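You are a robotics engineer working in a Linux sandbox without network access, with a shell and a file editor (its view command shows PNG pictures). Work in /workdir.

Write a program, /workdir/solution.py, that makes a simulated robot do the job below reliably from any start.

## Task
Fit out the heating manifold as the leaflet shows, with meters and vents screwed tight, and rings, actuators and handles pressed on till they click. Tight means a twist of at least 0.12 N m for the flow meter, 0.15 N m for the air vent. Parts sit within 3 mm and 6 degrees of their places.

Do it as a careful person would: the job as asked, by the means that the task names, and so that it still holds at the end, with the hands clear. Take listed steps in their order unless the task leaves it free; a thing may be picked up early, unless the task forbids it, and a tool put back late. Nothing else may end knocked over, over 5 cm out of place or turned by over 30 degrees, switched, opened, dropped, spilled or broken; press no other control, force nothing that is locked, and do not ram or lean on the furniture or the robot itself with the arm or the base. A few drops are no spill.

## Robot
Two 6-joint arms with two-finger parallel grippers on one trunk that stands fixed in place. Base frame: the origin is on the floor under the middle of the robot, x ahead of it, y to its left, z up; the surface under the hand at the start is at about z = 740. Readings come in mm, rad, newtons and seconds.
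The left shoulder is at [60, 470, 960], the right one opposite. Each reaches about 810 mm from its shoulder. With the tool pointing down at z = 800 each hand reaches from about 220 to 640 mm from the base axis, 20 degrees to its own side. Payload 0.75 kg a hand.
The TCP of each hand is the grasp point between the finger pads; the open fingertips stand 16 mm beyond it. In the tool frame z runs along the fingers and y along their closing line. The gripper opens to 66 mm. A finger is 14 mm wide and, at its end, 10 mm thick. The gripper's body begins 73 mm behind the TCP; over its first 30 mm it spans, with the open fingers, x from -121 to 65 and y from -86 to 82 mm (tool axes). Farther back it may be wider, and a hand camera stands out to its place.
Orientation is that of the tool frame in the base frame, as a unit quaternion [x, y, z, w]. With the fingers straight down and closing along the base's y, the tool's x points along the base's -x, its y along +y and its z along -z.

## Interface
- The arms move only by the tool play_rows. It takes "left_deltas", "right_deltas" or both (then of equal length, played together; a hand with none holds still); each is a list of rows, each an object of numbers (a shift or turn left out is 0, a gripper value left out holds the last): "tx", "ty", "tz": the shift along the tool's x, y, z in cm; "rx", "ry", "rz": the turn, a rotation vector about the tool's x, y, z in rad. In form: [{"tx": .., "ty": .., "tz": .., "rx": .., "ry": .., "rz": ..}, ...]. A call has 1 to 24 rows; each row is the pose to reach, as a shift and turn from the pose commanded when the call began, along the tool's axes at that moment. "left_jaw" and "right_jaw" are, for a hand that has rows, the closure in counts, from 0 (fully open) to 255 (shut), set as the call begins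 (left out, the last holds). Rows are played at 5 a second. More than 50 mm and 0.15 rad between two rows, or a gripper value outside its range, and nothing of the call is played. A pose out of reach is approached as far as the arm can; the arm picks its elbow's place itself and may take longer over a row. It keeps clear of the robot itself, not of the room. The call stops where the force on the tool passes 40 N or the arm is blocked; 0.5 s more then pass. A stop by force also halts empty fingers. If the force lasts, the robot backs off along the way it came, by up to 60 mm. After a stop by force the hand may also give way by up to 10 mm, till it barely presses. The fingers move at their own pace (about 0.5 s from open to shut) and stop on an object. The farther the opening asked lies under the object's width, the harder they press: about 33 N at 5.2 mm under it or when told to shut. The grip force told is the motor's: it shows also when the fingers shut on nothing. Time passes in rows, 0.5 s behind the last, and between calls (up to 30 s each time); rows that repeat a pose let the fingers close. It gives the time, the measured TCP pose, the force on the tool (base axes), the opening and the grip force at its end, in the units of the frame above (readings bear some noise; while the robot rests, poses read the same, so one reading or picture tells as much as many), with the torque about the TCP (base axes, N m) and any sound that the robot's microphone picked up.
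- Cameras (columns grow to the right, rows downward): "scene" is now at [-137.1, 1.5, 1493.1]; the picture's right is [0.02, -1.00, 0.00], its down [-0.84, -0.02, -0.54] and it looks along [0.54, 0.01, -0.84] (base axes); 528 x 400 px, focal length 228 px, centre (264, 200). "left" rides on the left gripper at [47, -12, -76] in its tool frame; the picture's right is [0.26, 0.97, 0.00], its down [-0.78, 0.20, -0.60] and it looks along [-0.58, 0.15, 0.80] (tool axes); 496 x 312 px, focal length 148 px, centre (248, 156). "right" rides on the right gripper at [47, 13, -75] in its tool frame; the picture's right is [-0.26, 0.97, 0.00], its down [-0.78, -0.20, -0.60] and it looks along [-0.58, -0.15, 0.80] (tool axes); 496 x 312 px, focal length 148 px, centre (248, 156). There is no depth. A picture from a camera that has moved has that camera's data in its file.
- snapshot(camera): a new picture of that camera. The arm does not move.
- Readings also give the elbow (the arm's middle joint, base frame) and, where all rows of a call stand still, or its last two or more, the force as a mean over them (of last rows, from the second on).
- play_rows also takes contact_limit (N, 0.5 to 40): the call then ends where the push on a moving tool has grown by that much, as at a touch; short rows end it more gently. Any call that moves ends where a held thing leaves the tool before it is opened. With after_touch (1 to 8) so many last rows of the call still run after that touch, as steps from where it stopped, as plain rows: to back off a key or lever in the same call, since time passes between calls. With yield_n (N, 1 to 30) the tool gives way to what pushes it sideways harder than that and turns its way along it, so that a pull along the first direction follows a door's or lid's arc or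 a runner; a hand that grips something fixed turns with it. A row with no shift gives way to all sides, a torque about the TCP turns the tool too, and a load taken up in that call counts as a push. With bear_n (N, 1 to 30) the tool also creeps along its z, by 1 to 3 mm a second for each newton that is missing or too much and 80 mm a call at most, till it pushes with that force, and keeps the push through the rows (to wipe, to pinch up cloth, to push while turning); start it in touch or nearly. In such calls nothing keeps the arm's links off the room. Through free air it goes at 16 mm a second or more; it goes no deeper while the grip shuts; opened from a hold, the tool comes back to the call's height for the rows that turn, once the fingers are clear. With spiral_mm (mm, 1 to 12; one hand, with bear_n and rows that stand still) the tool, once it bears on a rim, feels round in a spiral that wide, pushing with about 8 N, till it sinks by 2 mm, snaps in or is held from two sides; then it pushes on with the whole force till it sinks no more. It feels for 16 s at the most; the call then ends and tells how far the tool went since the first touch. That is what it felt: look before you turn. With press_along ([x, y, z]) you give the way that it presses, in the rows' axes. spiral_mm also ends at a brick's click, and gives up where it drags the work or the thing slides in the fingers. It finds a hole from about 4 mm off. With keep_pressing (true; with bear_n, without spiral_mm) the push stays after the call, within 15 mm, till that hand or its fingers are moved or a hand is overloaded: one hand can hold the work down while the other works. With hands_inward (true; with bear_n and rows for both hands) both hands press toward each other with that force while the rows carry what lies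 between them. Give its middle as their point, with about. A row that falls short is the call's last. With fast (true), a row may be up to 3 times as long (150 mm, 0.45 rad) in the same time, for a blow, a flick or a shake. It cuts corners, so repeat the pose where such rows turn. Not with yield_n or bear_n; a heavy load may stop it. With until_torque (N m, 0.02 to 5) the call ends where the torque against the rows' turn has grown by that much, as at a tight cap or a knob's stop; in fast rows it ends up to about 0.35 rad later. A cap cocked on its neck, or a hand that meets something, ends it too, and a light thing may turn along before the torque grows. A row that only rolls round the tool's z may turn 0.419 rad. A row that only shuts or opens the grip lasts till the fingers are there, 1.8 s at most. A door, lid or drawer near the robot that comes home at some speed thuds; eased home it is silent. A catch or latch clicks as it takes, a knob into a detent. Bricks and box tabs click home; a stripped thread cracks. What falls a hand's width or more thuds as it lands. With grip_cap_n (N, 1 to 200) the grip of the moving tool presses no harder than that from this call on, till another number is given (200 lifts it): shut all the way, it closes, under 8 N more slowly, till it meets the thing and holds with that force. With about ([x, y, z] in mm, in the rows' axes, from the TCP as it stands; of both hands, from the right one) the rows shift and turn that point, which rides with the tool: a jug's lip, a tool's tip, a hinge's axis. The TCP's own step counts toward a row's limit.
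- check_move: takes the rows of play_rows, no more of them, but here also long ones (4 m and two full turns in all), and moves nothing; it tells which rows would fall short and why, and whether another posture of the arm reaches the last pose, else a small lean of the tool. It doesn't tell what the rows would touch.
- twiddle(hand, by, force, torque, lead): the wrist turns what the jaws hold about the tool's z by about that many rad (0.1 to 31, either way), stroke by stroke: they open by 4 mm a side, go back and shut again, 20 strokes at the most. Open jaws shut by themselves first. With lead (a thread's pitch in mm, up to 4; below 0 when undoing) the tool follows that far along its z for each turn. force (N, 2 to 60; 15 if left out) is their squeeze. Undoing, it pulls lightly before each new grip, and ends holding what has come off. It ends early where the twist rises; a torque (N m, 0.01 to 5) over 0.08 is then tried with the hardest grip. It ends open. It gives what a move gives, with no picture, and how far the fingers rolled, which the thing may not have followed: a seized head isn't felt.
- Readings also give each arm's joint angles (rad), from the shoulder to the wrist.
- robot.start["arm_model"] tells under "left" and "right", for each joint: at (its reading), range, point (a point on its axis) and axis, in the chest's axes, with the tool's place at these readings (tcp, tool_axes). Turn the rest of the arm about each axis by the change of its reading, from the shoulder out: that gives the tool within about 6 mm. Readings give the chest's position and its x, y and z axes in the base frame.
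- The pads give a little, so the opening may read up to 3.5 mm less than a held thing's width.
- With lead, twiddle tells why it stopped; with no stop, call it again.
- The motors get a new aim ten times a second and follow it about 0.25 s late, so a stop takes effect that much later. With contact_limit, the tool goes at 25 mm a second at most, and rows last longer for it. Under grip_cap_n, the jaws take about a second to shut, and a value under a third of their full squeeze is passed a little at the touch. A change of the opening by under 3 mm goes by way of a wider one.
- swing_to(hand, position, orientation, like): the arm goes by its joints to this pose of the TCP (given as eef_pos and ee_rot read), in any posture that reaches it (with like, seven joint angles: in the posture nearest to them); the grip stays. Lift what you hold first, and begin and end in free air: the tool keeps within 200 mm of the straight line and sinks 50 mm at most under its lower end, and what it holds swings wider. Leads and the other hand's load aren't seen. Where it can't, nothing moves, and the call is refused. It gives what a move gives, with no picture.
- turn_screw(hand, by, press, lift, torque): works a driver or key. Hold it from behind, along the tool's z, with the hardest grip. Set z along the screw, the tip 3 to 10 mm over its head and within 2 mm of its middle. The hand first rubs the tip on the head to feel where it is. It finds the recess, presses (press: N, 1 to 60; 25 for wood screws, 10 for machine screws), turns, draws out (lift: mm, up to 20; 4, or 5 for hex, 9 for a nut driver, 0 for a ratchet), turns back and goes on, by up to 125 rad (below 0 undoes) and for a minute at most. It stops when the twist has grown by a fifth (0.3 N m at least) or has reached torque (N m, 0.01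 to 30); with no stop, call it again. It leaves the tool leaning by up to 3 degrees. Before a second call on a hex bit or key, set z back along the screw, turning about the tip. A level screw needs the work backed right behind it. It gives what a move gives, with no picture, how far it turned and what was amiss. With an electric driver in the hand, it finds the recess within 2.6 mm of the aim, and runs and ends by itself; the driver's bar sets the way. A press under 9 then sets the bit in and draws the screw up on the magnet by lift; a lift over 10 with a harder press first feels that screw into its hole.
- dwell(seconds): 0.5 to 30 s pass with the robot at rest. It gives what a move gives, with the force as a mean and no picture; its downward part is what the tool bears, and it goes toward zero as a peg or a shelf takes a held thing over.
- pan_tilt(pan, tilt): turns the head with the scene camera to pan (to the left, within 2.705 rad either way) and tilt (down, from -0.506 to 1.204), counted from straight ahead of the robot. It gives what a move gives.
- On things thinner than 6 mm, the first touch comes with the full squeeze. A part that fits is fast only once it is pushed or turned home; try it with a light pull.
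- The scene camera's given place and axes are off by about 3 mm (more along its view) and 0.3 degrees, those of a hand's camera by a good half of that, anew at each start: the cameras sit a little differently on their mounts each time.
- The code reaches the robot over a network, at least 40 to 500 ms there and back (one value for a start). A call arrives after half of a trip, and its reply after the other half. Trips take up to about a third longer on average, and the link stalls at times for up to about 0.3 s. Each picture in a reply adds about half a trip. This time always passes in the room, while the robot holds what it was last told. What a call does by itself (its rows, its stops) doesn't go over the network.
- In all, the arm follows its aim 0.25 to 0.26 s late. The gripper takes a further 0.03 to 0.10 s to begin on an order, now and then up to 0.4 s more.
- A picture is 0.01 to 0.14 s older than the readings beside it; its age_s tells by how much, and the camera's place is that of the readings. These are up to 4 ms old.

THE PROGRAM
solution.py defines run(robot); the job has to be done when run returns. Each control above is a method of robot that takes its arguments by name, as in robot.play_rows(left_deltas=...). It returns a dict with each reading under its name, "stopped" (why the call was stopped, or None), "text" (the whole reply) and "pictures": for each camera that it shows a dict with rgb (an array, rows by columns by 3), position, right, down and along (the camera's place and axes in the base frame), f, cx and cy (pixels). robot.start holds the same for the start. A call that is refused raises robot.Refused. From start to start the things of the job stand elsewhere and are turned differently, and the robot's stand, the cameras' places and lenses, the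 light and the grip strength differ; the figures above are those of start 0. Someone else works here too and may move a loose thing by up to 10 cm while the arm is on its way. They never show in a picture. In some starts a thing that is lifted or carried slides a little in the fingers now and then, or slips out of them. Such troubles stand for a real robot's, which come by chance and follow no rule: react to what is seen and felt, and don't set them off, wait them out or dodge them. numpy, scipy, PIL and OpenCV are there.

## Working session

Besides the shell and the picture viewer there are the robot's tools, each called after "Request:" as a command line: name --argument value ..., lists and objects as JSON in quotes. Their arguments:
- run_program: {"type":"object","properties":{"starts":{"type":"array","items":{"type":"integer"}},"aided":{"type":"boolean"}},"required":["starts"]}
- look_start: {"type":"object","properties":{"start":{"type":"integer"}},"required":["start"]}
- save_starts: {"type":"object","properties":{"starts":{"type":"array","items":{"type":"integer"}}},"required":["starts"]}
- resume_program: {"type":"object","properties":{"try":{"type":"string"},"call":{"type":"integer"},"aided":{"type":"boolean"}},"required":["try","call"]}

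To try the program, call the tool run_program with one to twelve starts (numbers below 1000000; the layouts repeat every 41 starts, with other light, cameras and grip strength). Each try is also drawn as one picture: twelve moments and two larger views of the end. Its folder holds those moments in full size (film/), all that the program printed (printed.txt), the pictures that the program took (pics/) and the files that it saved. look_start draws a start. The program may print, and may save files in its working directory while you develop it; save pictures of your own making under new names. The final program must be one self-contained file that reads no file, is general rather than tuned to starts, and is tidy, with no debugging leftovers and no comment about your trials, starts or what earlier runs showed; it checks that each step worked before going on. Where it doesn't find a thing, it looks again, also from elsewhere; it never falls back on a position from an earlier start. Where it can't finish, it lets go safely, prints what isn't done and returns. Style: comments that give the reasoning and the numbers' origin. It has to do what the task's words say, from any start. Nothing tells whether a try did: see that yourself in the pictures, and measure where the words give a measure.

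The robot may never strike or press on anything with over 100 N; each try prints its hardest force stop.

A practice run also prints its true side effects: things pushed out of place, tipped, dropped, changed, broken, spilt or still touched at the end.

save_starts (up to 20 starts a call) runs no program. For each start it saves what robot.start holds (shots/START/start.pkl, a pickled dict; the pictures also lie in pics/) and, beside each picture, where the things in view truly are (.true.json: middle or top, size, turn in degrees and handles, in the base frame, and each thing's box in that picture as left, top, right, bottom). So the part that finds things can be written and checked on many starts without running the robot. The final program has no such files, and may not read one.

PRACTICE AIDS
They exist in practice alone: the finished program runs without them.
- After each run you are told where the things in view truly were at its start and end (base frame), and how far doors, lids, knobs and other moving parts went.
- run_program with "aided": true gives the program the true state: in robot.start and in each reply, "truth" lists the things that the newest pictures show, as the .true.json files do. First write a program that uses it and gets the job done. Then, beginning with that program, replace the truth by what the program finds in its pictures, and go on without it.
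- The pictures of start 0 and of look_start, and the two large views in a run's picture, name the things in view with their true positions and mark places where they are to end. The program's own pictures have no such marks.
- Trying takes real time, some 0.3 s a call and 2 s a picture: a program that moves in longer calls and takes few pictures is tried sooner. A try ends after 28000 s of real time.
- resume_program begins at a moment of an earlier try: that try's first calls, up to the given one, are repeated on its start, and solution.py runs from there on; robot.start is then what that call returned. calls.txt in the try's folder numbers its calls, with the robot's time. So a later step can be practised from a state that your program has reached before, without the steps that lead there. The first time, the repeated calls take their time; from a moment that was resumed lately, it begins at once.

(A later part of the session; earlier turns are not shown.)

```bash
cd /workdir && cat src/g_plan.py
```

```text
from f_scene import *  # DEV

# ---------------------------------------------------------------- room for the hand

def box_points(low, high, step):
    """Points on the faces of a box."""
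    axes = [np.linspace(a, b, int(np.ceil((b - a) / step)) + 1) for a, b in zip(low, high)]
    grid = np.stack(np.meshgrid(*axes), -1).reshape(-1, 3)
    return grid[((grid == low) | (grid == high)).any(1)]


# The gripper in the tool frame. Fingers: shut, but thickened by the least play of 3.5 mm a side.
# Body: the rail, the hand's camera, the housing on the other side, and the wrist.
FINGERS = np.array([[x, side * y, z] for z in (16, 11, 5, -2, -10, -19, -29, -40, -51, -62, -73) for side in (-1, 1)
                    for x in finger_half_width(z) * np.linspace(-1, 1, 3 if z > -5 else 5)
                    for y in (0.01, 3.5 + finger_thickness(z))], np.float32)
BODY = np.vstack([box_points(np.array(low), np.array(high), 24) for low, high in (
    ((-20, -84, -80), (20, 84, PALM)), ((35, -22, -73), (58, 22, -72)), ((64, -22, -90), (65, 22, -83)),
    ((-121, -24, -97), (-38, 24, -96)), ((-121, -24, -135), (-120, 24, -116)),
    ((-38, -35, -225), (32, 35, -90)))]).astype(np.float32)
BODY = BODY[np.unique(np.round(BODY / 12), axis=0, return_index=True)[1]]


def finger_points(tools, widths):
    """The fingers at these poses, set for parts of these widths."""
    tools = tools.astype(np.float32)
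    spread = (np.asarray(widths)[..., None] / 2 * tools[..., :3, 1]).astype(np.float32)
    return apply(tools, FINGERS) + np.sign(FINGERS[:, 1:2]) * spread[..., None, :]


class Heights:
    """A plan of how high things stand, 1 mm a cell, widened by several margins."""

    CORNER, SHAPE = np.array([100, -850]), (780, 1600)
    MARGINS = (1.5, 3.5, 5.5, 8.5, 16.5)
    PLAY = (3.5, 4.5, 5.5, 7.0)      # how far beside a part each finger opens, for each of the first four
    TRAVEL_FLOOR = TABLE_Z + 98      # over a flow meter on the board, in case one has been moved

    def __init__(self, solids):
        plan = np.full(self.SHAPE, 10 * TABLE_Z, np.uint16)      # in tenths of a millimetre
        for solid in sorted(solids, key=lambda s: s[:, 2].max()):
            outline = cv2.convexHull(np.round(16 * (solid[:, :2] - self.CORNER)[:, ::-1]).astype(np.int32))
            cv2.fillConvexPoly(plan, outline, round(10 * solid[:, 2].max()), shift=4)
        self.plans = [cv2.dilate(plan, np.ones((3, 3)))]
        for step in np.diff(self.MARGINS).astype(int):
            disc = norm(pixel_grid((-step, -step), (2 * step + 1,) * 2)) < step + 0.4
            self.plans.append(cv2.dilate(self.plans[-1], disc.astype(np.uint8)))

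    def cells(self, points):
        rows, columns = (np.clip(points[..., k] + np.float32(0.5 - self.CORNER[k]), 0, self.SHAPE[k] - 1).astype(np.int32) for k in (0, 1))
        return rows * self.SHAPE[1] + columns

    def gap(self, points, level):
        """How far a set of points (last but one axis) stays above everything."""
        return (points[..., 2] - np.float32(0.1) * self.plans[level].take(self.cells(points))).min(-1)

    def room(self, tools, widths, eased=0):
        """For each pose the number of margins (0 to 4) by which the fingers pass; 0 if the body doesn't.

        The more the limits are eased (0 to 2), the closer the hand may come to things.
        """
        room = np.zeros(len(tools), int)
        left = np.flatnonzero(self.gap(apply(tools.astype(np.float32), BODY), 3 - eased) > 6 - 2.7 * eased)
        fingers = finger_points(tools[left], np.broadcast_to(widths, len(tools))[left])
        for level in range(4):
            free = self.gap(fingers, level) > (1.2, -1.5, -2.5)[eased]
            left, fingers = left[free], fingers[free]
            room[left] += 1
        return room

    def free_to_travel(self, tools, arm):
        """Whether the hand and its load keep well clear of everything at these poses."""
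        points = [finger_points(tools, arm.opening), apply(tools, BODY)]
        if arm.load:
            points.append(apply(tools @ arm.load.pose, arm.load.kind.points))
        points = np.concatenate(points, -2)
        points[..., 0] = np.maximum(points[..., 0], TRUNK_FRONT + 20)      # the robot keeps clear of its trunk by itself
        return (self.gap(points, 4) > 14) & (points[..., 2].min(-1) > self.TRAVEL_FLOOR)

    def spots(self, radius, table_edge):
        """Places on the table or the board with level ground within a radius, and how far that reaches."""
        plan = self.plans[0][::4, ::4]
        level = (cv2.morphologyEx(plan, cv2.MORPH_GRADIENT, np.ones((2, 2))) == 0) & (plan < 10 * (TABLE_Z + BOARD_HEIGHT + 1))
        level[:max(0, int(table_edge + 10 - self.CORNER[0]) // 4)] = False
        reach = 4 * cv2.distanceTransform(level.astype(np.uint8), cv2.DIST_L2, 5)
        cells = np.argwhere(reach > radius)
        return np.column_stack([4 * cells + self.CORNER, plan[tuple(cells.T)] / 10]), reach[tuple(cells.T)]


# ---------------------------------------------------------------- grasps and plans
#
# Plans are compared by a cost in which 1 is about as bad as leaning the hand by 45 degrees.

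# tool: the tool's pose in the part's frame as the fingers come; held: the same once they have shut.
# width: what they shut to; span: what they have to clear when open.
GRASP = np.dtype([("tool", float, (4, 4)), ("held", float, (4, 4)), ("width", float), ("span", float), ("cost", float)])


def square_grasps(kind):
    """The grasps that close squarely across a part's axis; the fingers may come at any angle to it.

    Held at 45 degrees, a lying part is brought upright by leaning the hand over from one side to the other.
    """
    found = []
    x, z = np.meshgrid(np.arange(-27, 27.1), np.arange(0.25, kind.length, 0.5) - kind.length / 2)
    # A handle may be held across its thickness, at the hub or on a wing, or by the wings' ends.
    for across, aside in ((0, 0), (0, -21), (0, 21), (1, 0)) if kind.winged else ((1, 0),):
        # How far the part stands out toward a finger, over the plane in which the finger lies.
        relief = np.zeros_like(x)
        for s in kind.stack:
            half = s[across] * (np.abs(x) < s[1 - across]) if kind.winged else np.sqrt(np.maximum(s[0] ** 2 - x ** 2, 0))
            relief = np.maximum(relief, half * (z > s[-2]) * (z < s[-1]))
        points, relief = np.column_stack([x[relief > 0], 0 * x[relief > 0], z[relief > 0]]), relief[relief > 0]
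        side = pose(np.zeros(3), turn((1 - across) * np.pi / 2 * EZ))
        for slant, hold, depth in itertools.product(range(-144, 145, 8), kind.holds, (0, 4, 8, 11, 14.5)):
            along = turn(slant * DEG * EY) @ -EZ
            tool = tool_pose(aside * EX + (hold - kind.length / 2) * EZ - depth * along, along, EY)
            u, _, w = apply(inverse(tool), points).T
            inside = np.minimum(FINGER_TIP - w, finger_half_width(w) - np.abs(u))
            half = relief[inside > -1.5].max()
            touched = (inside > 0.5) & (w > -10) & (relief > half - 0.15)
            if not touched.any() or w.min() < PALM + 14:
                continue
            # A short line of contact lets the part swivel, and one near the pad's rim may be missed.
            line, margin = np.ptp(points[touched, 2]), inside[touched].max()
            if line >= 5 and margin >= 2.4:
                # Thin stems and wings, a handle's span and a hexagon's corners are poor holds.
                poor = half > 25 or half < 5 or (kind is METER and half > 12)
                found.append((side @ tool, side @ tool, 2 * half, 2 * half,
                              0.25 * max(0, 6 - margin) + 0.15 * max(0, 9 - line)
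                              + 0.01 * abs(hold - kind.holds[0]) + 0.8 * poor + 0.05 * abs(aside)))
    return np.array(found, GRASP)


def awkward_grasps(kind, square):
    """Grasps that only serve to get a hemmed-in part into the open."""
    # With half the usual play, or askew, so that closing swings a slim part into line; a light
    # handle gives way the most.
    found = [(tool, held, width, span - 3.5, cost + 1.5) for tool, held, width, span, cost in square]
    slim = square[square["width"] < 24]
    for tip, swivel in itertools.product((0, -17, 17, -28, 28), (0, -17, 17)) if kind.winged else ((-17, 0), (17, 0)):
        askew = np.hypot(tip, swivel) * DEG
        twist = pose(8 * EZ) @ pose(np.zeros(3), turn([tip * DEG, 0, swivel * DEG])) @ pose(-8 * EZ)
        # The pads meet the part over some 16 mm, which takes that much more opening.
        found += [(tool @ twist, held, width, (span + 16 * np.sin(askew)) / np.cos(askew), cost + 1.5 + 2 * askew)
                  for tool, held, width, span, cost in slim if askew]
    # End to end along the part's axis; a handle by the height of one wing.
    ends = [([0, y, 3.5], 14) for y in (-17, 17)] if kind.winged else [([0, 0, 0], kind.length)] * (kind.length < 55)
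    for (middle, width), azimuth, depth in itertools.product(ends, range(0, 360, 15) if kind.winged else [0], (6, 10, 13.5)):
        along = heading(azimuth * DEG)
        tool = tool_pose(middle - depth * along, along, EZ)
        found.append((tool, tool, width, width, 1.5 + 0.05 * depth))
    return np.array(found, GRASP)


def frames_of(kind, placed):
    """All the poses in which a part would be just as it is at this one."""
    return placed @ kind.symmetries


CAP_TILT = 14 * DEG      # enough for the upper rim to lead the lower one by 8 mm
STRAIGHT_UP = pose([60 * EZ])


def tipped(frame, tilt):
    """A level cap's pose once it has been turned about its upper inner rim, so that its lower rim stands back."""
    rim = frame[:3, 3] - CAP.length / 2 * frame[:3, 2] + 17 * EZ
    return pose(rim, turn(tilt * np.cross(frame[:3, 2], EZ))) @ shifted(frame, -rim)


class Plan:
    """To take a thing, seen as lying in a frame, with an arm by a grasp; cost counts all that follows, too."""

    def __init__(self, cost, thing, arm, grasp, frame):
        self.cost, self.thing, self.arm, self.grasp, self.frame = cost, thing, arm, grasp, frame
        self.seat = None      # where to fit it, or else ...
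        self.rest = None      # ... the pose at which to set it down, or else ...
        self.avoid = None     # ... it goes anywhere in the open, maybe away from this point


class Drag:
    """To press on a thing with shut fingers, from a tool pose, and slide it along the ground by a shift."""

    def __init__(self, cost, thing, arm, start, shift):
        self.cost, self.thing, self.arm, self.start, self.shift = cost, thing, arm, start, shift


class Planner:
    DETOUR = 2.5         # setting a part down and taking it up again
    EASY = 3.2           # up to this, a part is taken as it lies

    def __init__(self, scene, arms):
        self.scene, self.arms = scene, arms
        self.square = {kind: square_grasps(kind) for kind in KINDS}
        self.any_grasp = {kind: np.concatenate([square, awkward_grasps(kind, square)]) for kind, square in self.square.items()}
        self.setbacks = []      # tool poses at which something went wrong

    def rate(self, arms, heights, tools, spans, away=STRAIGHT_UP, eased=0):
        """Each arm's cost of working at these tool poses; inf where the hand can't, or can't make the moves away.

        Plans are made with stricter limits than they are carried out with (eased), as no grip comes out quite as planned.
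        """
        costs = np.full((len(arms), len(tools)), np.inf)
        lean, skew = np.arccos(np.clip(-tools[:, 2, 2], -1, 1)), np.abs(tools[:, 2, 1])
        left = np.flatnonzero((lean < (58 + 5 * eased) * DEG) & (skew < 0.7 + 0.05 * eased))
        for arm, row in zip(arms, costs):
            q = arm.joints(np.concatenate([[tools[left]], away[:, None] @ tools[left]]))
            # Leave the joints some room for corrections, more so where the elbow or the wrist is nearly straight.
            slack = np.minimum(q - JOINT_LOW, JOINT_HIGH - q).min((0, 2))
            straight = np.minimum(q[..., 2] - 0.48, q[..., 4] - 0.32).min(0)
            strain = np.maximum(0, 1 - straight / 0.38) + 0.15 * np.abs(q[0, :, 3]) + 0.04 * np.abs(q[0, :, 5])
            row[left] = np.where((slack > 0.06 - 0.028 * eased) & (straight > -0.04 * eased), strain, np.inf)
        left = np.flatnonzero(np.isfinite(costs).any(0))
        passed = [tools[left], *(move @ tools[left] for move in away if move[2, 2] < 0.99)]      # a tilt needs room of its own
        room = np.min([heights.room(t, np.broadcast_to(spans, len(tools))[left], eased) for t in passed], 0)
        costs[:, left] += np.array([np.inf, 2.5, 1.0, 0.3, 0.0])[room] + (lean[left] / (45 * DEG)) ** 2 + 1.5 * skew[left]
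        for setback in self.setbacks:
            distance, rotation = apart(tools[left], setback)
            costs[:, left] += 1.2 * np.exp(-(distance / 20) ** 2 - (rotation / 0.6) ** 2)
        return costs

    def options(self, heights, kind, placed, grasps, away=STRAIGHT_UP, eased=0):
        """For each arm and grasp, the least cost of holding a part at this pose, and the frame that gives it."""
        frames = frames_of(kind, placed)
        table = np.stack([self.rate(self.arms, heights, (batch[:, None] @ grasps["tool"]).reshape(-1, 4, 4),
                                    np.tile(grasps["span"], len(batch)), away, eased).reshape(len(self.arms), len(batch), -1)
                          for batch in np.split(frames, max(1, len(frames) // 12))], 1).reshape(len(self.arms), len(frames), -1)
        return table.min(1), frames[table.argmin(1)]

    def takings(self, thing, grasps, gone=(), eased=0):
        """The options for taking a thing up, if some other things were gone."""
        seat = self.scene.seat_around(thing)
        return self.options(Heights(self.scene.solids([thing, *gone], seat)), thing.kind, thing.pose, grasps, self.away_from(seat), eased)

    def fittings(self, seat, gone):
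        """For each arm and square grasp, the cost of fitting a part held so, if some things were gone."""
        grasps = self.square[seat.kind]
        return grasps["cost"] + self.options(Heights(self.scene.solids(gone, seat)), seat.kind, self.scene.seat_pose(seat),
                                             grasps, self.away_from(seat))[0]

    def away_from(self, seat):
        """The moves that take a part from a seat, or from the ground, back along the way by which it comes."""
        if seat is None:
            return STRAIGHT_UP
        placed = self.scene.seat_pose(seat)
        if seat.kind is CAP:
            hooking = tipped(shifted(placed, 15 * placed[:3, 2] + 4 * EZ), CAP_TILT)
            return np.array([hooking @ inverse(placed), pose((seat.mouth + 12) * placed[:3, 2] + 10 * EZ)])
        return pose([(seat.mouth + 40) * EZ])

    def resting_places(self, heights, kind, tilts, arm=None, avoid=None):
        """(cost, pose) for setting a part down, maybe by a given arm: where both get at it, and where either does with ease."""
        places = []
        for tilt in tilts:
            upright = tilt in (0, 180)
            spots, reach = heights.spots(12 + (kind.radius if upright else norm(kind.points).max()), self.scene.table_edge)
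            # Near the table's edge a part might roll off, and near the manifold it would be in the way.
            costs = np.maximum(60 - reach, 0) / 40 + np.maximum(self.scene.table_edge + 90 - spots[:, 0], 0) / 50
            costs[~self.scene.in_work_area(spots) | (apply(inverse(self.scene.manifold.pose), spots)[:, 0] > -235)] = np.inf
            if arm:
                costs += np.maximum(norm(spots[:, :2] - arm.shoulder[:2]) - 560, 0) / 3
            if avoid is not None:
                costs += np.maximum(230 - norm(spots[:, :2] - avoid[:2]), 0) / 15
            # An upright hand works best from 330 to 530 mm from its shoulder.
            stretch = [(np.maximum(np.abs(norm(spots[:, :2] - a.shoulder[:2]) - 430) - 100, 0) / 90) ** 2 for a in self.arms]
            for strain in [sum(stretch)] * (6 if upright else 2) + stretch * (2 if upright else 1):
                if not np.isfinite(costs).any():
                    break
                best = np.argmin(costs + strain)
                for azimuth in np.arange(0, 180 if upright else 360, 30) if kind.winged or not upright else (0,):
                    rotation = turn(azimuth * DEG * EZ) @ turn(tilt * DEG * EY)
                    places.append((costs[best] + kind.rests[tilt], pose(spots[best] + kind.lowest(rotation) * EZ, rotation)))
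                costs[norm(spots - spots[best]) < 35] = np.inf
        return places

    def fitting(self, thing, seat):
        """The first step of the best way to get a thing onto a seat, or None."""
        kind, grasps = thing.kind, self.square[thing.kind]
        taking, frames = self.takings(thing, grasps)
        if np.isinf(taking).all():
            return None
        heights, holding = Heights(self.scene.solids([thing])), grasps["cost"]
        fitting = self.fittings(seat, [thing])
        total, rests = taking + fitting, np.full(taking.shape, None)
        places, tables = [], []
        # Resting places are dear to rate, so each batch is only tried if the plan is still poor.
        for batch, good in (([0], self.DETOUR), ([tilt for tilt in kind.rests if tilt], 2 * self.DETOUR + 2)):
            if total.min() < fitting.min() + good + 0.5:
                break
            more = self.resting_places(heights, kind, batch)
            places, tables = places + more, tables + [self.options(heights, kind, rest, grasps)[0] for _, rest in more]
            if not places:
                continue
            onward, table = fitting, np.array(tables)
            for _ in range(3):      # the cost from having it in hand, with up to three more stops
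                from_place = (table + onward).min((1, 2)) + [cost for cost, _ in places] + self.DETOUR
                by_place = table + holding + from_place[:, None, None]
                onward = np.minimum(fitting, by_place.min(0))
            better = taking + by_place.min(0) < total
            total, rests = np.where(better, taking + by_place.min(0), total), np.where(better, by_place.argmin(0), rests)
        best = np.unravel_index(total.argmin(), total.shape)
        if np.isinf(total[best]):
            return None
        plan = Plan(total[best], thing, self.arms[best[0]], grasps[best[1]], frames[best])
        plan.seat, plan.rest = (seat, None) if rests[best] is None else (None, places[rests[best]][1])
        return plan

    def moving(self, thing, avoid=None, eased=0):
        """The best way to take a thing by any grasp at all and put it in the open, or None."""
        grasps = self.any_grasp[thing.kind]
        costs, frames = self.takings(thing, grasps, eased=eased)
        costs = costs + grasps["cost"]
        best = np.unravel_index(costs.argmin(), costs.shape)
        if np.isinf(costs[best]):
            return None
        plan = Plan(costs[best], thing, self.arms[best[0]], grasps[best[1]], frames[best])
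        plan.avoid = avoid
        return plan

    def clearing(self, thing, grasps):
        """A plan that moves another part out of the way to a thing, if that makes taking it much easier."""
        def ease(gone):
            return (self.takings(thing, grasps, gone)[0] + grasps["cost"]).min()

        # A leaning hand reaches over parts up to 230 mm away.
        gone = sorted((t for t in self.scene.parts() if t is not thing and norm(t.middle - thing.middle) < 230),
                      key=lambda t: -norm(t.middle - thing.middle))
        now, freed = ease([]), ease(gone)
        if now < self.EASY or not freed + 1.5 < now:
            return None
        for other in list(gone):
            if ease([t for t in gone if t is not other]) <= min(max(freed + 0.7, self.EASY), now - 1.5):
                gone.remove(other)
        return min(filter(None, (self.moving(other, thing.middle) for other in gone)), key=lambda plan: plan.cost, default=None)

    def dragging(self, thing):
        """The best way to slide a thing that is out of any good grasp's reach to a better place, or None."""
        kind, grasps, shut = thing.kind, self.square[thing.kind], -7      # shut fingers need no play
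        heights, points = Heights(self.scene.solids([thing])), apply(thing.pose, np.vstack([kind.points, kind.points / 2]))

        def rate(tools):
            """The fingertips may sink by 4 mm under the thing's top."""
            return np.minimum(*(self.rate(self.arms, heights, shifted(tools, -4 * EZ), shut, eased=e) + 1.5 * e for e in (1, 2)))

        # The fingertips' lowest corner is set on the thing's top; the nearer to its middle, the less it tips.
        tools = np.array([pointing_down(0 * EZ, yaw * DEG, lean * DEG * heading(azimuth * DEG)) for yaw in range(0, 360, 10)
                          for lean in range(0, 57, 7) for azimuth in range(0, 360, 12 if lean else 360)])
        corners = finger_points(tools, shut)
        lowness = np.exp(corners[..., 2:].min(1, keepdims=True) - corners[..., 2:])
        tools = shifted(tools, -(lowness * corners).sum(1) / lowness.sum(1))
        top = points[points[:, 2] > points[:, 2].max() - 1]
        asides = np.unique(np.round(np.multiply.outer([0, 0.3, 0.5, 0.7], top[::len(top) // 6 + 1] - top.mean(0)).reshape(-1, 3) / 5), axis=0) * 5
        starts = np.concatenate([shifted(tools, top.mean(0) + aside) for aside in asides])
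        tipping = np.repeat(0.01 * norm(asides) ** 2, len(tools))
        best = np.argsort(np.concatenate([rate(batch).min(0) for batch in np.split(starts, len(asides))]) + tipping)[:300]
        starts, tipping, drags = starts[best], tipping[best], []
        for way in heading(np.arange(0, 360, 20) * DEG):
            costs = rate(starts)
            for length in range(15, 121, 15):
                # Under the load the sticking joints fall some 10 mm short.
                end, shift = shifted(thing.pose, length * way), (length + 10) * way
                costs = np.maximum(costs, rate(shifted(starts, shift)))
                if heights.gap(points + length * way, 0) < -3 or end[0, 3] < self.scene.table_edge + 50 or np.isinf(costs).all():
                    break
                ease = min((self.options(heights, kind, end, grasps)[0] + grasps["cost"]).min(), 12)
                k, i = np.unravel_index((costs + tipping).argmin(), costs.shape)
                nearer = norm(thing.middle - self.arms[k].shoulder) - norm(end[:3, 3] - self.arms[k].shoulder)
                if ease < 12 or nearer > 0:
                    drags.append(Drag(3 + (costs[k, i] + tipping[i] + ease) / 2 - nearer / 100, thing, self.arms[k], starts[i], shift))
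        return min(drags, key=lambda drag: drag.cost, default=None)

    def blockers(self, seat):
        """The loose parts that have got onto a seat, or else those that hem it in."""
        near = [t for t in self.scene.parts() if norm(t.middle - self.scene.seat_pose(seat)[:3, 3]) < 150]
        now = self.fittings(seat, []).min() if near else 0
        return ([t for t in near if self.scene.seat_around(t) is seat]
                or [t for t in near if now > self.EASY and self.fittings(seat, [t]).min() + 2 < now])

    def freeing(self, thing, avoid=None):
        """The best way to get a thing that can't be fitted from where it lies into the open, or None."""
        plan = self.clearing(thing, self.square[thing.kind]) or self.moving(thing, avoid)
        if (not plan or plan.cost > 4.5) and thing.middle[2] < TABLE_Z + 60:
            plan = min(filter(None, (plan, self.dragging(thing))), key=lambda plan: plan.cost, default=None)
        return plan or self.clearing(thing, self.any_grasp[thing.kind]) or self.moving(thing, avoid, eased=1)

    def next_step(self, seat):
        """What to do next for a seat, or None."""
        blockers = self.blockers(seat)
        for thing in blockers:
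            plan = self.freeing(thing, thing.middle)
            if plan:
                return plan
        if any(self.scene.seat_around(thing) is seat for thing in blockers):
            return None
        things = self.scene.parts(seat.kind)
        plans = [self.fitting(thing, seat) for thing in things]
        # Something seen only once may be a mistake.
        plan = min(filter(None, plans), key=lambda plan: plan.cost + 2 * max(0, 2 - plan.thing.belief), default=None)
        if plan:
            return self.clearing(plan.thing, self.square[seat.kind]) or plan
        return next(filter(None, map(self.freeing, things)), None)
```

```bash
cd /workdir && cat src/h_work.py | head -330
```

```text
from g_plan import *  # DEV

# ---------------------------------------------------------------- handling a part

class Load:
    """A part between the fingers. They fix its y and keep its axis square to y; it may still slide and swivel."""

    def __init__(self, kind, held, width, odds):
        self.kind, self.width, self.odds = kind, width, min(odds, 7.0)
        self.pose = self.gripped = held       # in the tool frame: as known now, and as expected from the grip
        self.spreads = np.array([0.9, 0.9, 0.03])

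    def moved(self, change):
        """The gripped pose after a slide along the tool's x and z and a swivel about its y."""
        return pose(self.gripped[:3, 3] + [change[0], 0, change[1]], turn(change[2] * EY) @ self.gripped[:3, :3])

    def squared(self, loose):
        """The pose that it takes from a loose one as the pads shut: what remains of a miss is a slide and a swivel."""
        slide = loose[:3, 3] - self.gripped[:3, 3]
        return self.moved([slide[0], slide[2], rotvec(loose[:3, :3] @ self.gripped[:3, :3].T)[1]])

    def reverse(self, odds):
        """Notes that it has been taken end for end."""
        flip = pose(np.zeros(3), turn(np.pi * EY))
        self.pose, self.gripped, self.odds = self.pose @ flip, self.gripped @ flip, odds

    def observe(self, eyes, view):
        """Corrects the pose by a picture; returns whether that showed the part."""
        slid = [self.pose @ pose(share * self.kind.length * EZ) for share in (-0.25, 0.25)]
        swivelled = [self.pose @ pose(np.zeros(3), turn(by * EY)) for by in (-0.5, 0.5)]
        s = eyes.best_reading(view, self.kind, view.tool @ np.array([self.pose, *slid, *swivelled]))
        if s.seen < 0.5:
            return False
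        self.odds += s.odds_toward((view.tool @ self.gripped)[:3, 2])
        if self.odds < 0:
            self.reverse(-self.odds)
        axes, expected = view.tool[:3, :3], view.tool @ self.gripped
        slides, swivel = axes[:, [0, 2]], np.cross(axes[:, 1], expected[:3, 2])
        axis = s.axis_toward(expected[:3, 2])
        weight = np.zeros((3, 3))
        weight[:2, :2], weight[2, 2] = slides.T @ s.weight @ slides, swivel @ s.axis_weight @ swivel + 1e-3
        seen = np.append(np.linalg.solve(weight[:2, :2], slides.T @ s.weight @ (s.middle - expected[:3, 3])),
                         np.arctan2(axis @ swivel, axis @ expected[:3, 2]))
        if misfit(seen, np.linalg.inv(np.linalg.inv(weight) + np.diag(self.spreads ** 2))) > 20:
            self.spreads = np.array([5.0, 5.0, 0.25])      # it has slid, so the picture knows better
        self.pose = self.moved(np.linalg.solve(weight + np.diag(self.spreads ** -2), weight @ seen))
        return True


class WayIn:
    """The line along which a held part comes to its seat, turned as in a given frame."""

    def __init__(self, scene, arm, seat, frame):
        self.scene, self.arm, self.seat, self.load = scene, arm, seat, arm.load
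        self.local, self.axis = inverse(scene.manifold.pose) @ frame, scene.seat_pose(seat)[:3, 2]

    def goal(self, out):
        """The tool pose at which the part is this far out of its place."""
        return shifted(self.scene.manifold.pose @ self.local, out * self.axis) @ inverse(self.load.pose)

    def hooked(self, depth, up, tilt):
        """The tool pose at which a tilted cap has its upper rim so far over the pipe, and so much too high."""
        level = self.goal(self.seat.entry - depth) @ self.load.pose
        return shifted(tipped(level, tilt), up * EZ) @ inverse(self.load.pose)

    def remaining(self):
        return (self.arm.tool @ self.load.pose - self.scene.seat_pose(self.seat))[:3, 3] @ self.axis

    def resistance(self):
        return self.arm.force @ self.axis

    def bear(self, rows, force, **options):
        self.arm.stay(rows, bear_n=force, press_along=(-self.axis @ self.arm.tool[:3, :3]).tolist(), **options)


class Twist:
    """Tells from the wrist's torque whether a screwed part is tight.

    The wrist's own friction (about 0.06 N m) shows in the readings; those taken while the part is loose tell how much.
    """

    def __init__(self, torque):
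        self.torque, self.loose, self.snug = torque, [0.06], []

    def take(self, reading, stopped):
        twist = reading - np.median(self.loose)
        # Once the part has been snug for a while, a single low reading doesn't make it loose again.
        if stopped or max([twist] + self.snug[-2:] * (len(self.snug) >= 3)) > 0.6 * self.torque:
            self.snug.append(max(twist, 0))
        else:
            self.loose, self.snug = self.loose + [reading], []

    @property
    def tight(self):
        """Readings scatter by 0.03 N m, so one has to be far over the mark, a few well over it, or many just over it."""
        return any(len(self.snug) >= least and np.mean(self.snug[-count:]) > factor * self.torque
                   for least, count, factor in ((2, 1, 2.3), (4, 3, 1.6), (14, 8, 1.15)))


class Stuck(Trouble):
    """A part didn't go in, and is still in the fingers."""


class Hands:
    """The steps that the job is made of. Each checks its outcome and raises Trouble if that is wrong."""

    def __init__(self, robot):
        self.robot, self.scene = robot, Scene()
        self.arms = [Arm(robot, "left"), Arm(robot, "right")]
        self.planner = Planner(self.scene, self.arms)
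        self.parked = set()
        self.last_seen = {}      # for each kind, where a part of it was last in a hand
        self.suspects = []       # points at which something may have gone astray

    # -------- getting there

    def way_up(self, arm, q, heights):
        """Joint readings from q upward, 10 mm apart, and the index of the first from which the hand may travel."""
        poses = shifted(arm.true(q), np.arange(10, 260, 10)[:, None] * EZ)
        ups = arm.joints(poses)
        straight = np.cumprod(arm.reaches(poses) & (ups[:, 2] > 0.52) & (np.abs(ups - np.vstack([q, ups[:-1]])) < 0.3).all(1))
        way = np.vstack([q, ups[straight > 0]])
        # Where the arm is too short to go on straight up, the shoulder lifts it as a whole.
        way = np.vstack([way, way[-1] - np.outer(0.016 * np.arange(1, 31), np.eye(6)[1])])
        free = heights.free_to_travel(arm.true(way), arm)
        return way, int(free.argmax()) if free.any() else len(way) - 1

    def travel(self, arm, goal, descend=True):
        """Goes up, over and (with descend) straight down to a pose; the other arm first makes way."""
        for other in self.arms:
            if other is not arm:
                self.park(other)
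        self.parked.discard(arm)
        self.go_over(arm, goal, descend)

    def go_over(self, arm, goal, descend):
        if not arm.reaches(goal):
            raise Trouble("a pose is out of reach")
        heights = Heights(self.scene.solids())
        (up, i), (down, j) = (self.way_up(arm, q, heights) for q in (arm.q, arm.joints(goal)))
        for extra in range(0, 30, 2):
            rise, fall = up[:i + extra + 1], down[:j + extra + 1]
            over = np.linspace(rise[-1], fall[-1], 40)
            if heights.free_to_travel(arm.true(over), arm).all():
                break
        else:
            raise Trouble("there is no free way")
        distances, rotations = apart(arm.true(over[:-1]), arm.true(over[1:]))
        over = np.linspace(over[0], over[-1], int(max(distances.max() / 32, rotations.max() / 0.1) * 39) + 2)
        # The top is held for a row, so that the lagging arm doesn't cut the corner on its way down.
        fall = fall if descend else fall[j:]
        stopped = arm.follow(np.vstack([rise[2::2], over, *([fall[-1], fall[:-1:2][::-1]] if len(fall) > 1 else [])]))
        self.feel_load(arm)
        if stopped:
            raise Trouble("the way was stopped: %s" % stopped)

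    def park(self, arm):
        """High up in front of its own shoulder, an arm is clear of the other one and of everything on the table."""
        if arm not in self.parked:
            self.go_over(arm, pointing_down([330, arm.shoulder[1] * 1.06, 1060]), True)
            self.parked.add(arm)

    def hover(self, arm, goal):
        """Goes to where the hand's camera has a good view of what lies at the goal, and takes a picture."""
        backed = shifted(goal, -np.outer([70, 45, 20], goal[:3, 2]))
        backed = backed[arm.reaches(backed) & (apply(backed, BODY)[..., 0].min(-1) > TRUNK_FRONT + 10)]
        self.travel(arm, [*backed, goal][0], descend=False)
        return arm.look()

    def look_over(self, point, yaw=0.0, back=0.0, arm=None, search=True):
        """Takes in a picture of a point from above. With yaw 0 the camera looks away from the arm's shoulder."""
        arm = arm or min(self.arms, key=lambda arm: norm(arm.shoulder - point))
        outward = unit((point - arm.shoulder) * [1, 1, 0])
        yaw += np.arctan2(*outward[1::-1])
        # The camera looks 36 degrees past the fingers, so they hang before the point; if that is too far out, nearer in.
        poses = np.array([pointing_down([*(point - back * heading(yaw) - inward * outward)[:2], max(point[2] + 90, TABLE_Z + 135)],
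                                        yaw, lean * outward) for inward in [*range(0, 200, 20), -40, -80] for lean in (0.0, 0.3)])
        poses = poses[arm.reaches(poses) & (Heights(self.scene.solids()).gap(apply(poses, BODY), 4) > -60)]
        if not len(poses):
            return None
        if not arm.load:
            arm.aim_jaws(FULL_OPENING)
        self.travel(arm, poses[0], descend=False)
        view = arm.look()
        self.scene.observe(view, search)
        return view

    def rise(self, arm):
        """Goes straight up till the hand is free to travel; returns why it was stopped, or None."""
        way, top = self.way_up(arm, arm.q, Heights(self.scene.solids()))
        return arm.follow(way[np.r_[1:top:2, top]]) if top else None

    # -------- taking and leaving

    def feel_load(self, arm):
        if arm.load and arm.opening < 3:
            kind, arm.load = arm.load.kind, None
            self.last_seen[kind] = arm.tool[:3, 3] * [1, 1, 0] + TABLE_Z * EZ
            raise Trouble("the %s slipped out" % kind.name)

    def best_tool(self, arm, heights, frames, held, span, away=STRAIGHT_UP):
        """Of the frames that a part may take, the one that suits the hand best, and the opening to work with."""
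        tools = frames @ inverse(held)
        for eased in range(3):
            costs = self.planner.rate([arm], heights, tools, span, away, eased)[0] + 0.1 * apart(tools, arm.tool)[1]
            best = costs.argmin()
            if np.isfinite(costs[best]):
                room = heights.room(tools[best:best + 1], span, eased)[0]
                return frames[best], min(span + 2 * heights.PLAY[room - 1], FULL_OPENING)
        raise Trouble("there is no room for the hand")

    def sight(self, thing, view):
        """Takes in a picture that has to show the thing."""
        before = thing.sightings[-1]
        self.scene.observe(view)
        if thing.sightings[-1] is before or thing not in self.scene.things:
            thing.belief -= 1
            self.scene.tidy()
            raise Trouble("the %s isn't where it was" % thing.kind.name)

    def choose_frame(self, plan, frames):
        """Of the frames in which the planned thing may be seen, the best for the planned grasp, and the opening for that."""
        if not len(frames):
            raise Trouble("the %s lies otherwise than it seemed" % plan.thing.kind.name)
        seat = self.scene.seat_around(plan.thing)
        return self.best_tool(plan.arm, Heights(self.scene.solids([plan.thing], seat)), frames, inverse(plan.grasp["tool"]),
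                              plan.grasp["span"], self.planner.away_from(seat))

    def close_on(self, plan):
        """Takes a look from just over the part, which is sharper, and someone may have moved it meanwhile; then grips it."""
        arm, thing, kind = plan.arm, plan.thing, plan.thing.kind
        grasp, held, width, span, _ = plan.grasp
        tips = finger_points(plan.frame @ grasp, width)[:, 2].min()
        self.travel(arm, shifted(plan.frame @ grasp, max(apply(plan.frame, kind.points)[:, 2].max() + 8 - tips, 22) * EZ))
        self.sight(thing, arm.look())
        frames = frames_of(kind, thing.pose)
        plan.frame, opening = self.choose_frame(plan, frames[apart(frames, plan.frame)[1] < 0.45])
        goal = self.planner.setbacks[-1] = plan.frame @ grasp
        arm.aim_jaws(opening)
        arm.settle(shifted(goal, (arm.tool[2, 3] - goal[2, 3]) * EZ), EZ, 1.0)
        if arm.opening > opening + 2:
            arm.stay()
        stopped = arm.move(goal, 8)
        if not stopped:
            arm.settle(goal, EZ, 1.0)
        thing.doubt(touched=True)
        if stopped or arm.tool[2, 3] - goal[2, 3] > 3.5:
            raise Trouble("the fingers met something on their way to the %s" % kind.name)
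        arm.grip(0)
        # The pads give by up to 3.5 mm, and a hexagon is 3.5 mm narrower over its flats.
        if not -5.5 < arm.opening - width < 2.5:
            closed = arm.opening
            arm.grip(opening)
            thing.belief -= 1.5
            raise Trouble("the fingers closed to %.0f mm on the %s, not to %.0f" % (closed, kind.name, width))
        arm.load = load = Load(kind, inverse(held), width, thing.odds)
        load.pose = load.gripped = load.squared(inverse(arm.tool) @ goal @ inverse(held))
        if thing.axis[2] < 0.999 or span != width:
            load.spreads = np.array([1.3, 1.3, 0.07])
        self.scene.forget(thing)

    def pick(self, plan):
        arm, thing, kind = plan.arm, plan.thing, plan.thing.kind
        self.last_seen[kind] = thing.middle
        # Should this fail, the next plan will rather try another way.
        self.planner.setbacks.append(plan.frame @ plan.grasp["tool"])
        arm.aim_jaws(FULL_OPENING)
        view = self.hover(arm, self.planner.setbacks[-1])
        thing.doubt()
        self.sight(thing, view)
        plan.frame, _ = self.choose_frame(plan, frames_of(kind, thing.pose))
        self.close_on(plan)
        shifts = self.way_out(arm, self.scene.seat_around(thing))
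        if shifts:
            stopped = any(arm.move(goal, 8) for goal in [shifted(arm.tool, shift) for shift in shifts])
        else:
            stopped = self.tug(plan)
        stopped = stopped or self.rise(arm)
        self.feel_load(arm)
        if stopped:
            raise Trouble("the lift was stopped: %s" % arm.stopped)
        self.planner.setbacks.pop()

    def way_out(self, arm, seat):
        """The shifts that draw the load out of a seat or from under the manifold; none if it is free to go up."""
        if seat:
            return [(seat.mouth + 10) * self.scene.seat_pose(seat)[:3, 2]]
        heights, points = Heights(self.scene.solids()), apply(arm.tool @ arm.load.pose, arm.load.kind.points)
        shifts = [reach * heading(azimuth) for reach in range(0, 70, 10) for azimuth in np.arange(12) * 30 * DEG]
        shift = next((s for s in shifts if heights.gap(points + s + 45 * EZ, 0) > 0 and self.planner.rate(
            [arm], heights, shifted(arm.tool, s + 15 * EZ)[None], arm.load.width, pose([45 * EZ]), 1) < np.inf), 0 * EZ)
        return [15 * EZ, shift + 15 * EZ] if shift.any() else []

    def tug(self, plan):
        """Raises the part just gripped by 24 mm; returns why that was stopped, or None.

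        A part that is wedged against a sleeve takes the board up with it. Gentle tugs inch it out, by
        some 0.5 mm each; the fingers slide on it meanwhile, so they take it anew each time.
        """
        arm, thing, board = plan.arm, plan.thing, self.scene.board

        def held_down():
            """With a free part the reading is the joints' friction, up to 4 N; the board adds some 7 N."""
            return not arm.stopped and arm.opening > 3 and (arm.force[2] < -5.5 or arm.tool[2, 3] < start[2, 3] + 15)

        for tugs in range(80):
            # The board tends to wander, so from the second tug on it is drawn toward where it was found.
            start = arm.tool
            back = ((board.first_pose @ inverse(board.pose) @ start - start)[:3, 3]) * (tugs > 0)
            arm.move(shifted(start, np.clip(back, -8, 8) + 24 * EZ), 8)
            taut = arm.tool[2, 3]
            for _ in range(4):
                if held_down() and arm.tool[2, 3] < taut + 2.5:
                    arm.stay(6)
            if not held_down():
                if tugs:
                    arm.load.spreads = np.array([4.0, 4.0, 0.2])
                return arm.stopped
            arm.move(shifted(arm.tool, -8 * EZ), 8)
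            self.trace("tug %d" % tugs, arm, 0)  # DEV
            self.let_go(arm, min(arm.load.width + 16, FULL_OPENING))
            # The part and the board have come along with the fingers.
            shift = (arm.tool - start)[:3, 3] * [1, 1, 0]
            thing.middle, plan.frame, board.state = thing.middle + shift, shifted(plan.frame, shift), board.state + shift
            thing.doubt(touched=True)
            board.doubt(3.0)
            self.scene.things.append(thing)
            self.close_on(plan)
        self.let_go(arm, min(arm.load.width + 16, FULL_OPENING))
        raise Trouble("the %s is stuck fast" % thing.kind.name)
```

```bash
cd /workdir && cat src/h_work.py | tail -n +331
```

```text
    def drag(self, plan):
        """The pads grip better than the table does, so a part under a pressing fingertip comes along."""
        arm, thing, planned = plan.arm, plan.thing, plan.thing.middle
        arm.aim_jaws(FULL_OPENING)
        self.travel(arm, shifted(plan.start, 25 * EZ))
        thing.doubt()
        self.sight(thing, arm.look())
        start = shifted(plan.start, thing.middle - planned)
        self.planner.setbacks.append(start)
        arm.grip(0)
        arm.move(shifted(start, 6 * EZ), 6)
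        arm.settle(shifted(start, 6 * EZ), EZ, 1.0)
        path = arm.joints(shifted(start, np.r_[np.zeros(5), np.linspace(0, 1, 15)][:, None] * plan.shift + 2 * EZ))
        arm.follow(path, bear_n=3, press_along=(-start[2, :3]).tolist())
        self.rise(arm)
        self.scene.forget(thing)
        self.look_over(thing.middle + plan.shift / 2)

    def let_go(self, arm, opening):
        arm.restate_command()
        arm.grip(opening)
        arm.load = None

    def set_down(self, arm, rest):
        load, kind = arm.load, arm.load.kind
        frame, _ = self.best_tool(arm, Heights(self.scene.solids()), frames_of(kind, rest), load.pose, load.width)
        view = self.hover(arm, frame @ inverse(load.pose))
        self.scene.observe(view)
        load.observe(self.scene.eyes, view)
        heights = Heights(self.scene.solids())
        if heights.gap(apply(rest, kind.points), 2) < -2:
            raise Trouble("the place for the %s is taken" % kind.name)
        frame, opening = self.best_tool(arm, heights, frames_of(kind, rest), load.pose, load.width)
        goal = frame @ inverse(load.pose)
        self.travel(arm, shifted(goal, 14 * EZ))
        # The soft arm turns 1.5 mm too many into a touch of 2 N or so.
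        if not arm.move(shifted(goal, -1.5 * EZ), 4) and arm.tool[2, 3] > goal[2, 3] + 1.8:
            arm.settle(goal, EZ, 4.0)
        self.feel_load(arm)
        self.let_go(arm, opening + 4)
        self.scene.expect(kind, rest, load.odds)
        self.last_seen[kind] = rest[:3, 3]
        self.rise(arm)

    def put_away(self, arm, avoid=None):
        """Sets the load down at the best place that its grip allows."""
        load, kind, heights = arm.load, arm.load.kind, Heights(self.scene.solids())
        places = self.planner.resting_places(heights, kind, kind.rests, arm, avoid)
        # At worst it is let go just as it hangs under upright fingers, when these or it are nearly down.
        for cost, rest in places[::3]:
            hanging = pointing_down(0 * EZ, np.arctan2(*(rest[:3, 3] - arm.shoulder)[1::-1])) @ load.pose
            up = max(-apply(hanging, kind.points)[:, 2].min(), FINGER_TIP + 4) - kind.lowest(rest[:3, :3])
            places.append((cost + 8, shifted(hanging, rest[:3, 3] + up * EZ)))
        costs = [cost + self.planner.rate([arm], heights, frames_of(kind, rest) @ inverse(load.pose), load.width).min()
                 for cost, rest in places]
        if not np.isfinite(costs).any():
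            raise Trouble("there is no place for the %s" % kind.name)
        self.set_down(arm, places[np.argmin(costs)][1])

    # -------- fitting

    def aim(self, arm, high):
        """Finds the manifold and the load anew in a picture, and returns whether the load showed.

        From high up, the hand looks on till the manifold is sure.
        """
        view = arm.look()
        self.scene.observe(view, search=False)
        showed = arm.load is not None and arm.load.observe(self.scene.eyes, view)
        for yaw in (0.0, 1.0, -1.0, 2.0) * high:
            if self.scene.manifold.missed == 0 and self.scene.manifold.agreeing >= 2:
                return showed
            self.look_over(apply(self.scene.manifold.pose, [[-90, 0, 100]])[0], yaw, 60, arm, search=False)
        if high:
            raise Trouble("the manifold isn't where it was")
        return showed

    def line_up(self, arm, seat):
        """Brings the load before its seat, by pictures from two heights; returns its way in and the opening to let go with."""
        scene, load, showed = self.scene, arm.load, False
        scene.manifold.doubt(1.0)
        for high in (True, False):
            frame, opening = self.best_tool(arm, Heights(scene.solids(bare=seat)), frames_of(seat.kind, scene.seat_pose(seat)),
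                                            load.pose, load.width, self.planner.away_from(seat))
            way = WayIn(scene, arm, seat, frame)
            self.travel(arm, way.goal(seat.mouth + 12), descend=not high)
            showed |= self.aim(arm, high)
        if not showed or angle((arm.tool @ load.pose)[:3, 2], frame[:3, 2]) > 0.6:
            self.planner.setbacks.append(way.goal(0))
            raise Trouble("the %s isn't in the fingers as it was thought to be" % seat.kind.name)
        return way, opening

    def probe(self, arm, seat, way):
        """One try at the way in. It goes in stages, since 6 mm too far on a rim are only some 10 N on the soft arm."""
        arm.move(way.goal(seat.mouth + 4.5), 4)
        arm.settle(way.goal(seat.mouth + 4.5), way.axis, 0.5, 2.0)
        self.trace("over", arm, way.remaining())  # DEV
        if way.remaining() > seat.mouth + 6.5 and way.resistance() > 10:
            self.suspects.append(self.scene.seat_pose(seat)[:3, 3])
            raise Trouble("something is in the way of the %s" % seat.name)
        for out in sorted({max(out, seat.thread) for out in (seat.mouth - 5.5, seat.entry - 5.5, 0)}, reverse=True):
            arm.move(way.goal(out), 6 if out > seat.entry - 7 and way.remaining() < seat.mouth else 3)
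            self.feel_load(arm)
            self.trace("stage %d" % out, arm, way.remaining())  # DEV
            if way.remaining() > out + (1.5 if way.resistance() > 7.5 else 3):
                return

    def press_in(self, arm, seat, way):
        """Sets an upright part in; where it meets a rim, the robot's spiral feels for the hole."""
        self.probe(arm, seat, way)
        if way.remaining() > seat.thread + 2.5 and not arm.clicked:
            way.bear(2, 12, spiral_mm=4.5)
            self.trace("spiral", arm, way.remaining())  # DEV

    def click_home(self, arm, way):
        """Presses harder and harder till a click is heard; returns whether it was."""
        for force in (14, 20, 26):
            if not arm.clicked and way.remaining() < 6:
                way.bear(6, force)
                self.trace("push %d" % force, arm, way.remaining())  # DEV
        return arm.clicked

    def slip_on(self, arm, seat, way):
        """Puts a cap on as one does a lid: tilted, its upper rim is hooked over the pipe, which then guides it.

        A level push strays up and down by 2 mm, which is several times the cap's play.
        """
        def slide(*corners):
            """Goes along a chain of (depth, up, tilt)."""
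            arm.follow(arm.joints(np.array([way.hooked(*at) for a, b in zip(corners, corners[1:]) for at in np.linspace(a, b, 6)[1:]])))
            self.trace("slide %s" % (corners[-1],), arm, way.remaining())  # DEV

        for up in (2.5, 4.0, 1.5):
            before, hooked, level = (-4.5, up, CAP_TILT), (6.5, -3.5, CAP_TILT), (10, -3, 0)
            arm.move(way.hooked(*before), 4)
            arm.settle(way.hooked(*before), way.axis, 0.8, 2.0)
            self.trace("over, lean %.0f %s" % (angle(arm.tool[:3, 2], -EZ) / DEG, arm.side), arm, way.remaining())  # DEV
            # In till the sides touch; down till the rim bears with some 5 N; then level, and on over the pipe's end.
            slide(before, (6, up, CAP_TILT), hooked)
            slide(hooked, (7, -3.5, CAP_TILT / 2), level)
            self.feel_load(arm)
            if way.remaining() < seat.entry - 6:
                # Pushed 3.5 mm too far it is home, and the manifold, which slides at 10 N, stays. A cocked cap is rocked home.
                home = np.array([seat.entry + 3.5, 0, 0])
                slide(level, home)
                for rock in ([0, 3, 0.07], [0, -3, -0.07], [1.5, 3, 0], [1.5, -3, 0]):
                    if way.remaining() > 1.2:
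                        slide(home, home + rock, home)
                return

    def fit(self, arm, seat):
        """Puts the load on its seat and lets go of it."""
        load = arm.load
        way, opening = self.line_up(arm, seat)
        arm.clicked = False
        (self.slip_on if seat.kind is CAP else self.press_in)(arm, seat, way)
        self.scene.manifold.doubt(1.5)
        for _ in range(3):
            # A part that stands further out than this may be cocked in its hole.
            home = self.click_home(arm, way) if seat.clicks else way.remaining() < seat.thread + 2.5
            self.feel_load(arm)
            if not home:
                break
            self.let_go(arm, opening)
            if arm.clicked or not seat.clicks:
                seat.filled, seat.done = True, seat.clicks
                self.rise(arm)
                return
            # The catch has popped out again under the opening fingers.
            arm.grip(0)
            arm.load = load
        short = way.remaining()
        self.planner.setbacks.append(way.goal(0))
        arm.move(way.goal(seat.mouth + 10), 6)
        # It may have slid in the fingers, or have been taken end for end.
        load.spreads, load.odds = np.maximum(load.spreads, [2.0, 2.0, 0.08]), min(load.odds, 2.5)
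        if seat.kind is RING and short < 0.5:
            # A ring looks the same either way up, but upside down it goes home without a click.
            load.reverse(5.0)
            raise Trouble("the %s is upside down" % seat.name)
        raise Stuck("the %s stuck %.0f mm short" % (seat.name, short))

    def sits(self, seat, allowed):
        """Whether pictures show a part in its seat, at most so far out; and all that they show of it."""
        scene, sightings, outs, weights = self.scene, [], [], []
        for yaw in (0.0, 1.3, -1.3, 2.2):
            view = self.look_over(scene.seat_pose(seat)[:3, 3], yaw, 70, search=False)
            t = scene.seat_pose(seat)
            cocked = pose(7 * EZ, turn(np.vstack([0 * EZ, 0.45 * heading(np.arange(4) * np.pi / 2)])))
            s = view and scene.eyes.best_reading(view, seat.kind, [t, *(t @ cocked)])
            if not s or s.seen < 0.5:
                continue
            sightings.append(s)
            # Where on the seat's axis the part is seen, if it is on that axis.
            axis, miss = t[:3, 2], s.middle - t[:3, 3]
            out = axis @ s.weight @ miss / misfit(axis, s.weight)
            self.trace("inspect seen %.2f out %.1f sd %.1f off %.1f tilt %.0f" % (s.seen, out, misfit(axis, s.weight) ** -0.5, misfit(s.middle - t[:3, 3] - out * axis, loosened(s.weight, 1.0)), angle(s.axis, axis) / DEG), seat)  # DEV
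            upright = angle(s.axis_toward(axis), axis) < 0.25 and s.odds_toward(axis) > -2
            if upright and misfit(miss - out * axis, loosened(s.weight, 1.0)) < 12:
                outs.append(out)
                weights.append(misfit(axis, s.weight))
                if np.average(outs, weights=weights) + (yaw < 2) * sum(weights) ** -0.5 < allowed:
                    return True, sightings
        return False, sightings

    def inspect(self, seat):
        """Makes sure that a part sits in its place, or on its thread; if it doesn't, it counts as loose again."""
        well, sightings = self.sits(seat, 2.6 + 1.6 * seat.thread)
        if not well:
            seat.filled = seat.done = False
            seat.turned, self.last_seen[seat.kind] = 0.0, self.scene.seat_pose(seat)[:3, 3]
            self.suspects.append(self.last_seen[seat.kind])
            if sightings:
                sharpest = min(sightings, key=lambda s: s.blur)
                self.scene.expect(seat.kind, sharpest.pose, sharpest.odds)
            raise Trouble("the %s doesn't sit in its place" % seat.name)

    def stroke_range(self, heights, arm, tool, width):
        """The joints for the start of the longest clockwise roll that has room, and that roll's length."""
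        q = np.tile(arm.joints(tool), (109, 1))
        q[:, 5] = arm.sign * np.linspace(-2.7, 2.7, 109)
        room = heights.room(arm.true(q), width)
        for least in (3, 2, 1):
            # For each roll, how many more follow it without a break.
            runs = np.array([np.cumprod(room[i:i + 55] >= least).sum() for i in range(len(q))])
            if runs.max() > (30 if least > 1 else 8):
                break
        else:
            raise Trouble("there is no room to turn")
        return q[runs.argmax()], 0.05 * (runs.max() - 1)

    def take_hold(self, arm, goal, widths):
        """Shuts the fingers on a screwed part, to a width in a range; returns the pose at which that worked.

        The part gets wider toward its foot, so a wrong width tells whether the hand is too high or too low.
        """
        for _ in range(4):
            if apart(arm.tool, goal)[0] > 2.4:
                arm.settle(goal, EZ)
            arm.grip(0)
            if widths[0] < arm.opening < widths[1]:
                return goal
            goal = shifted(goal, (arm.tool[2, 3] - goal[2, 3] + (2.5 if arm.opening > widths[0] else -2.5)) * EZ)
            arm.grip(widths[1] + 6)
        raise Trouble("the fingers missed the part that is to be screwed in")

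    def screw(self, seat, twist, hold, widths, steps):
        """Turns a part by strokes of the wrist, with the TCP so high over its foot, till it is tight or has been snug for so many steps."""
        scene, kind, width = self.scene, seat.kind, widths[0] + 3.5

        def grip_point():
            return scene.seat_pose(seat)[:3, 3] + (hold - kind.length / 2) * EZ

        arm = min(self.arms, key=lambda arm: norm(arm.shoulder - grip_point()))
        q, stroke = self.stroke_range(Heights(scene.solids(bare=seat)), arm, pointing_down(grip_point()), width)
        arm.aim_jaws(FULL_OPENING)
        self.travel(arm, arm.true(q), descend=False)
        self.aim(arm, False)
        goal = pose(grip_point(), arm.true(q)[:3, :3])
        above = shifted(goal, (kind.length + seat.thread + 3 + FINGER_TIP - hold) * EZ)
        arm.grip(width + 8)
        arm.move(above)
        arm.settle(above, EZ, 1.0)
        if not arm.move(goal, 8):
            arm.settle(goal, EZ)
        limit = seat.turned + 4.5 * 2 * np.pi
        while not twist.tight and seat.turned < limit and len(twist.snug) < steps:
            goal = self.take_hold(arm, goal, widths)
            opening, left = max(width, arm.opening) + 8, stroke
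            while not twist.tight and left > 0.05:
                # The thread has three turns; then the twist rises within half a rad, so that bit goes in short steps.
                if twist.snug:
                    went = arm.roll(min(0.12, left), 0.13)
                else:
                    went = arm.roll(left, 0.3 if seat.turned + left < 17 else 0.12, until_torque=seat.torque)
                twist.take(arm.moment[2], arm.stopped)
                # Fingers that slip for long work their way off the part, so they take it anew after 0.6 rad.
                seat.turned, left = seat.turned + went, min(left - max(went, 0.05), 0.6 if twist.snug else np.inf)
                note("twist", round(seat.turned, 2), round(arm.moment[2], 3), arm.stopped and "STOP", arm.reply[arm.side + "_finger_force"], arm.robot.yaw(kind, arm), arm.opening)  # DEV
            self.let_go(arm, opening)
            if not twist.tight:
                arm.roll((q[5] - arm.q[5]) * arm.sign, 0.4)
        scene.manifold.doubt(1.5)
        self.rise(arm)

    def tighten(self, seat):
        twist = Twist(seat.torque)
        # A meter is spun by the round collar over its hexagon. A weak grip slips on that at about the
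        # twist that is asked for; then the fingertips go down to the hexagon itself.
        for hold, widths, steps in ((45, (16, 27), 7), (33.5, (21, 27), 27)) if seat.kind is METER else ((59, (27, 35), 20),):
            if not twist.tight:
                self.screw(seat, twist, hold, widths, steps)
        if not twist.tight:
            raise Trouble("the %s doesn't get tight" % seat.name)
        if seat.turned < 16 and not self.sits(seat, 2.6)[0]:
            raise Trouble("the %s got tight before its three turns" % seat.name)

    def trace(self, *words):  # DEV
        pass  # DEV
```

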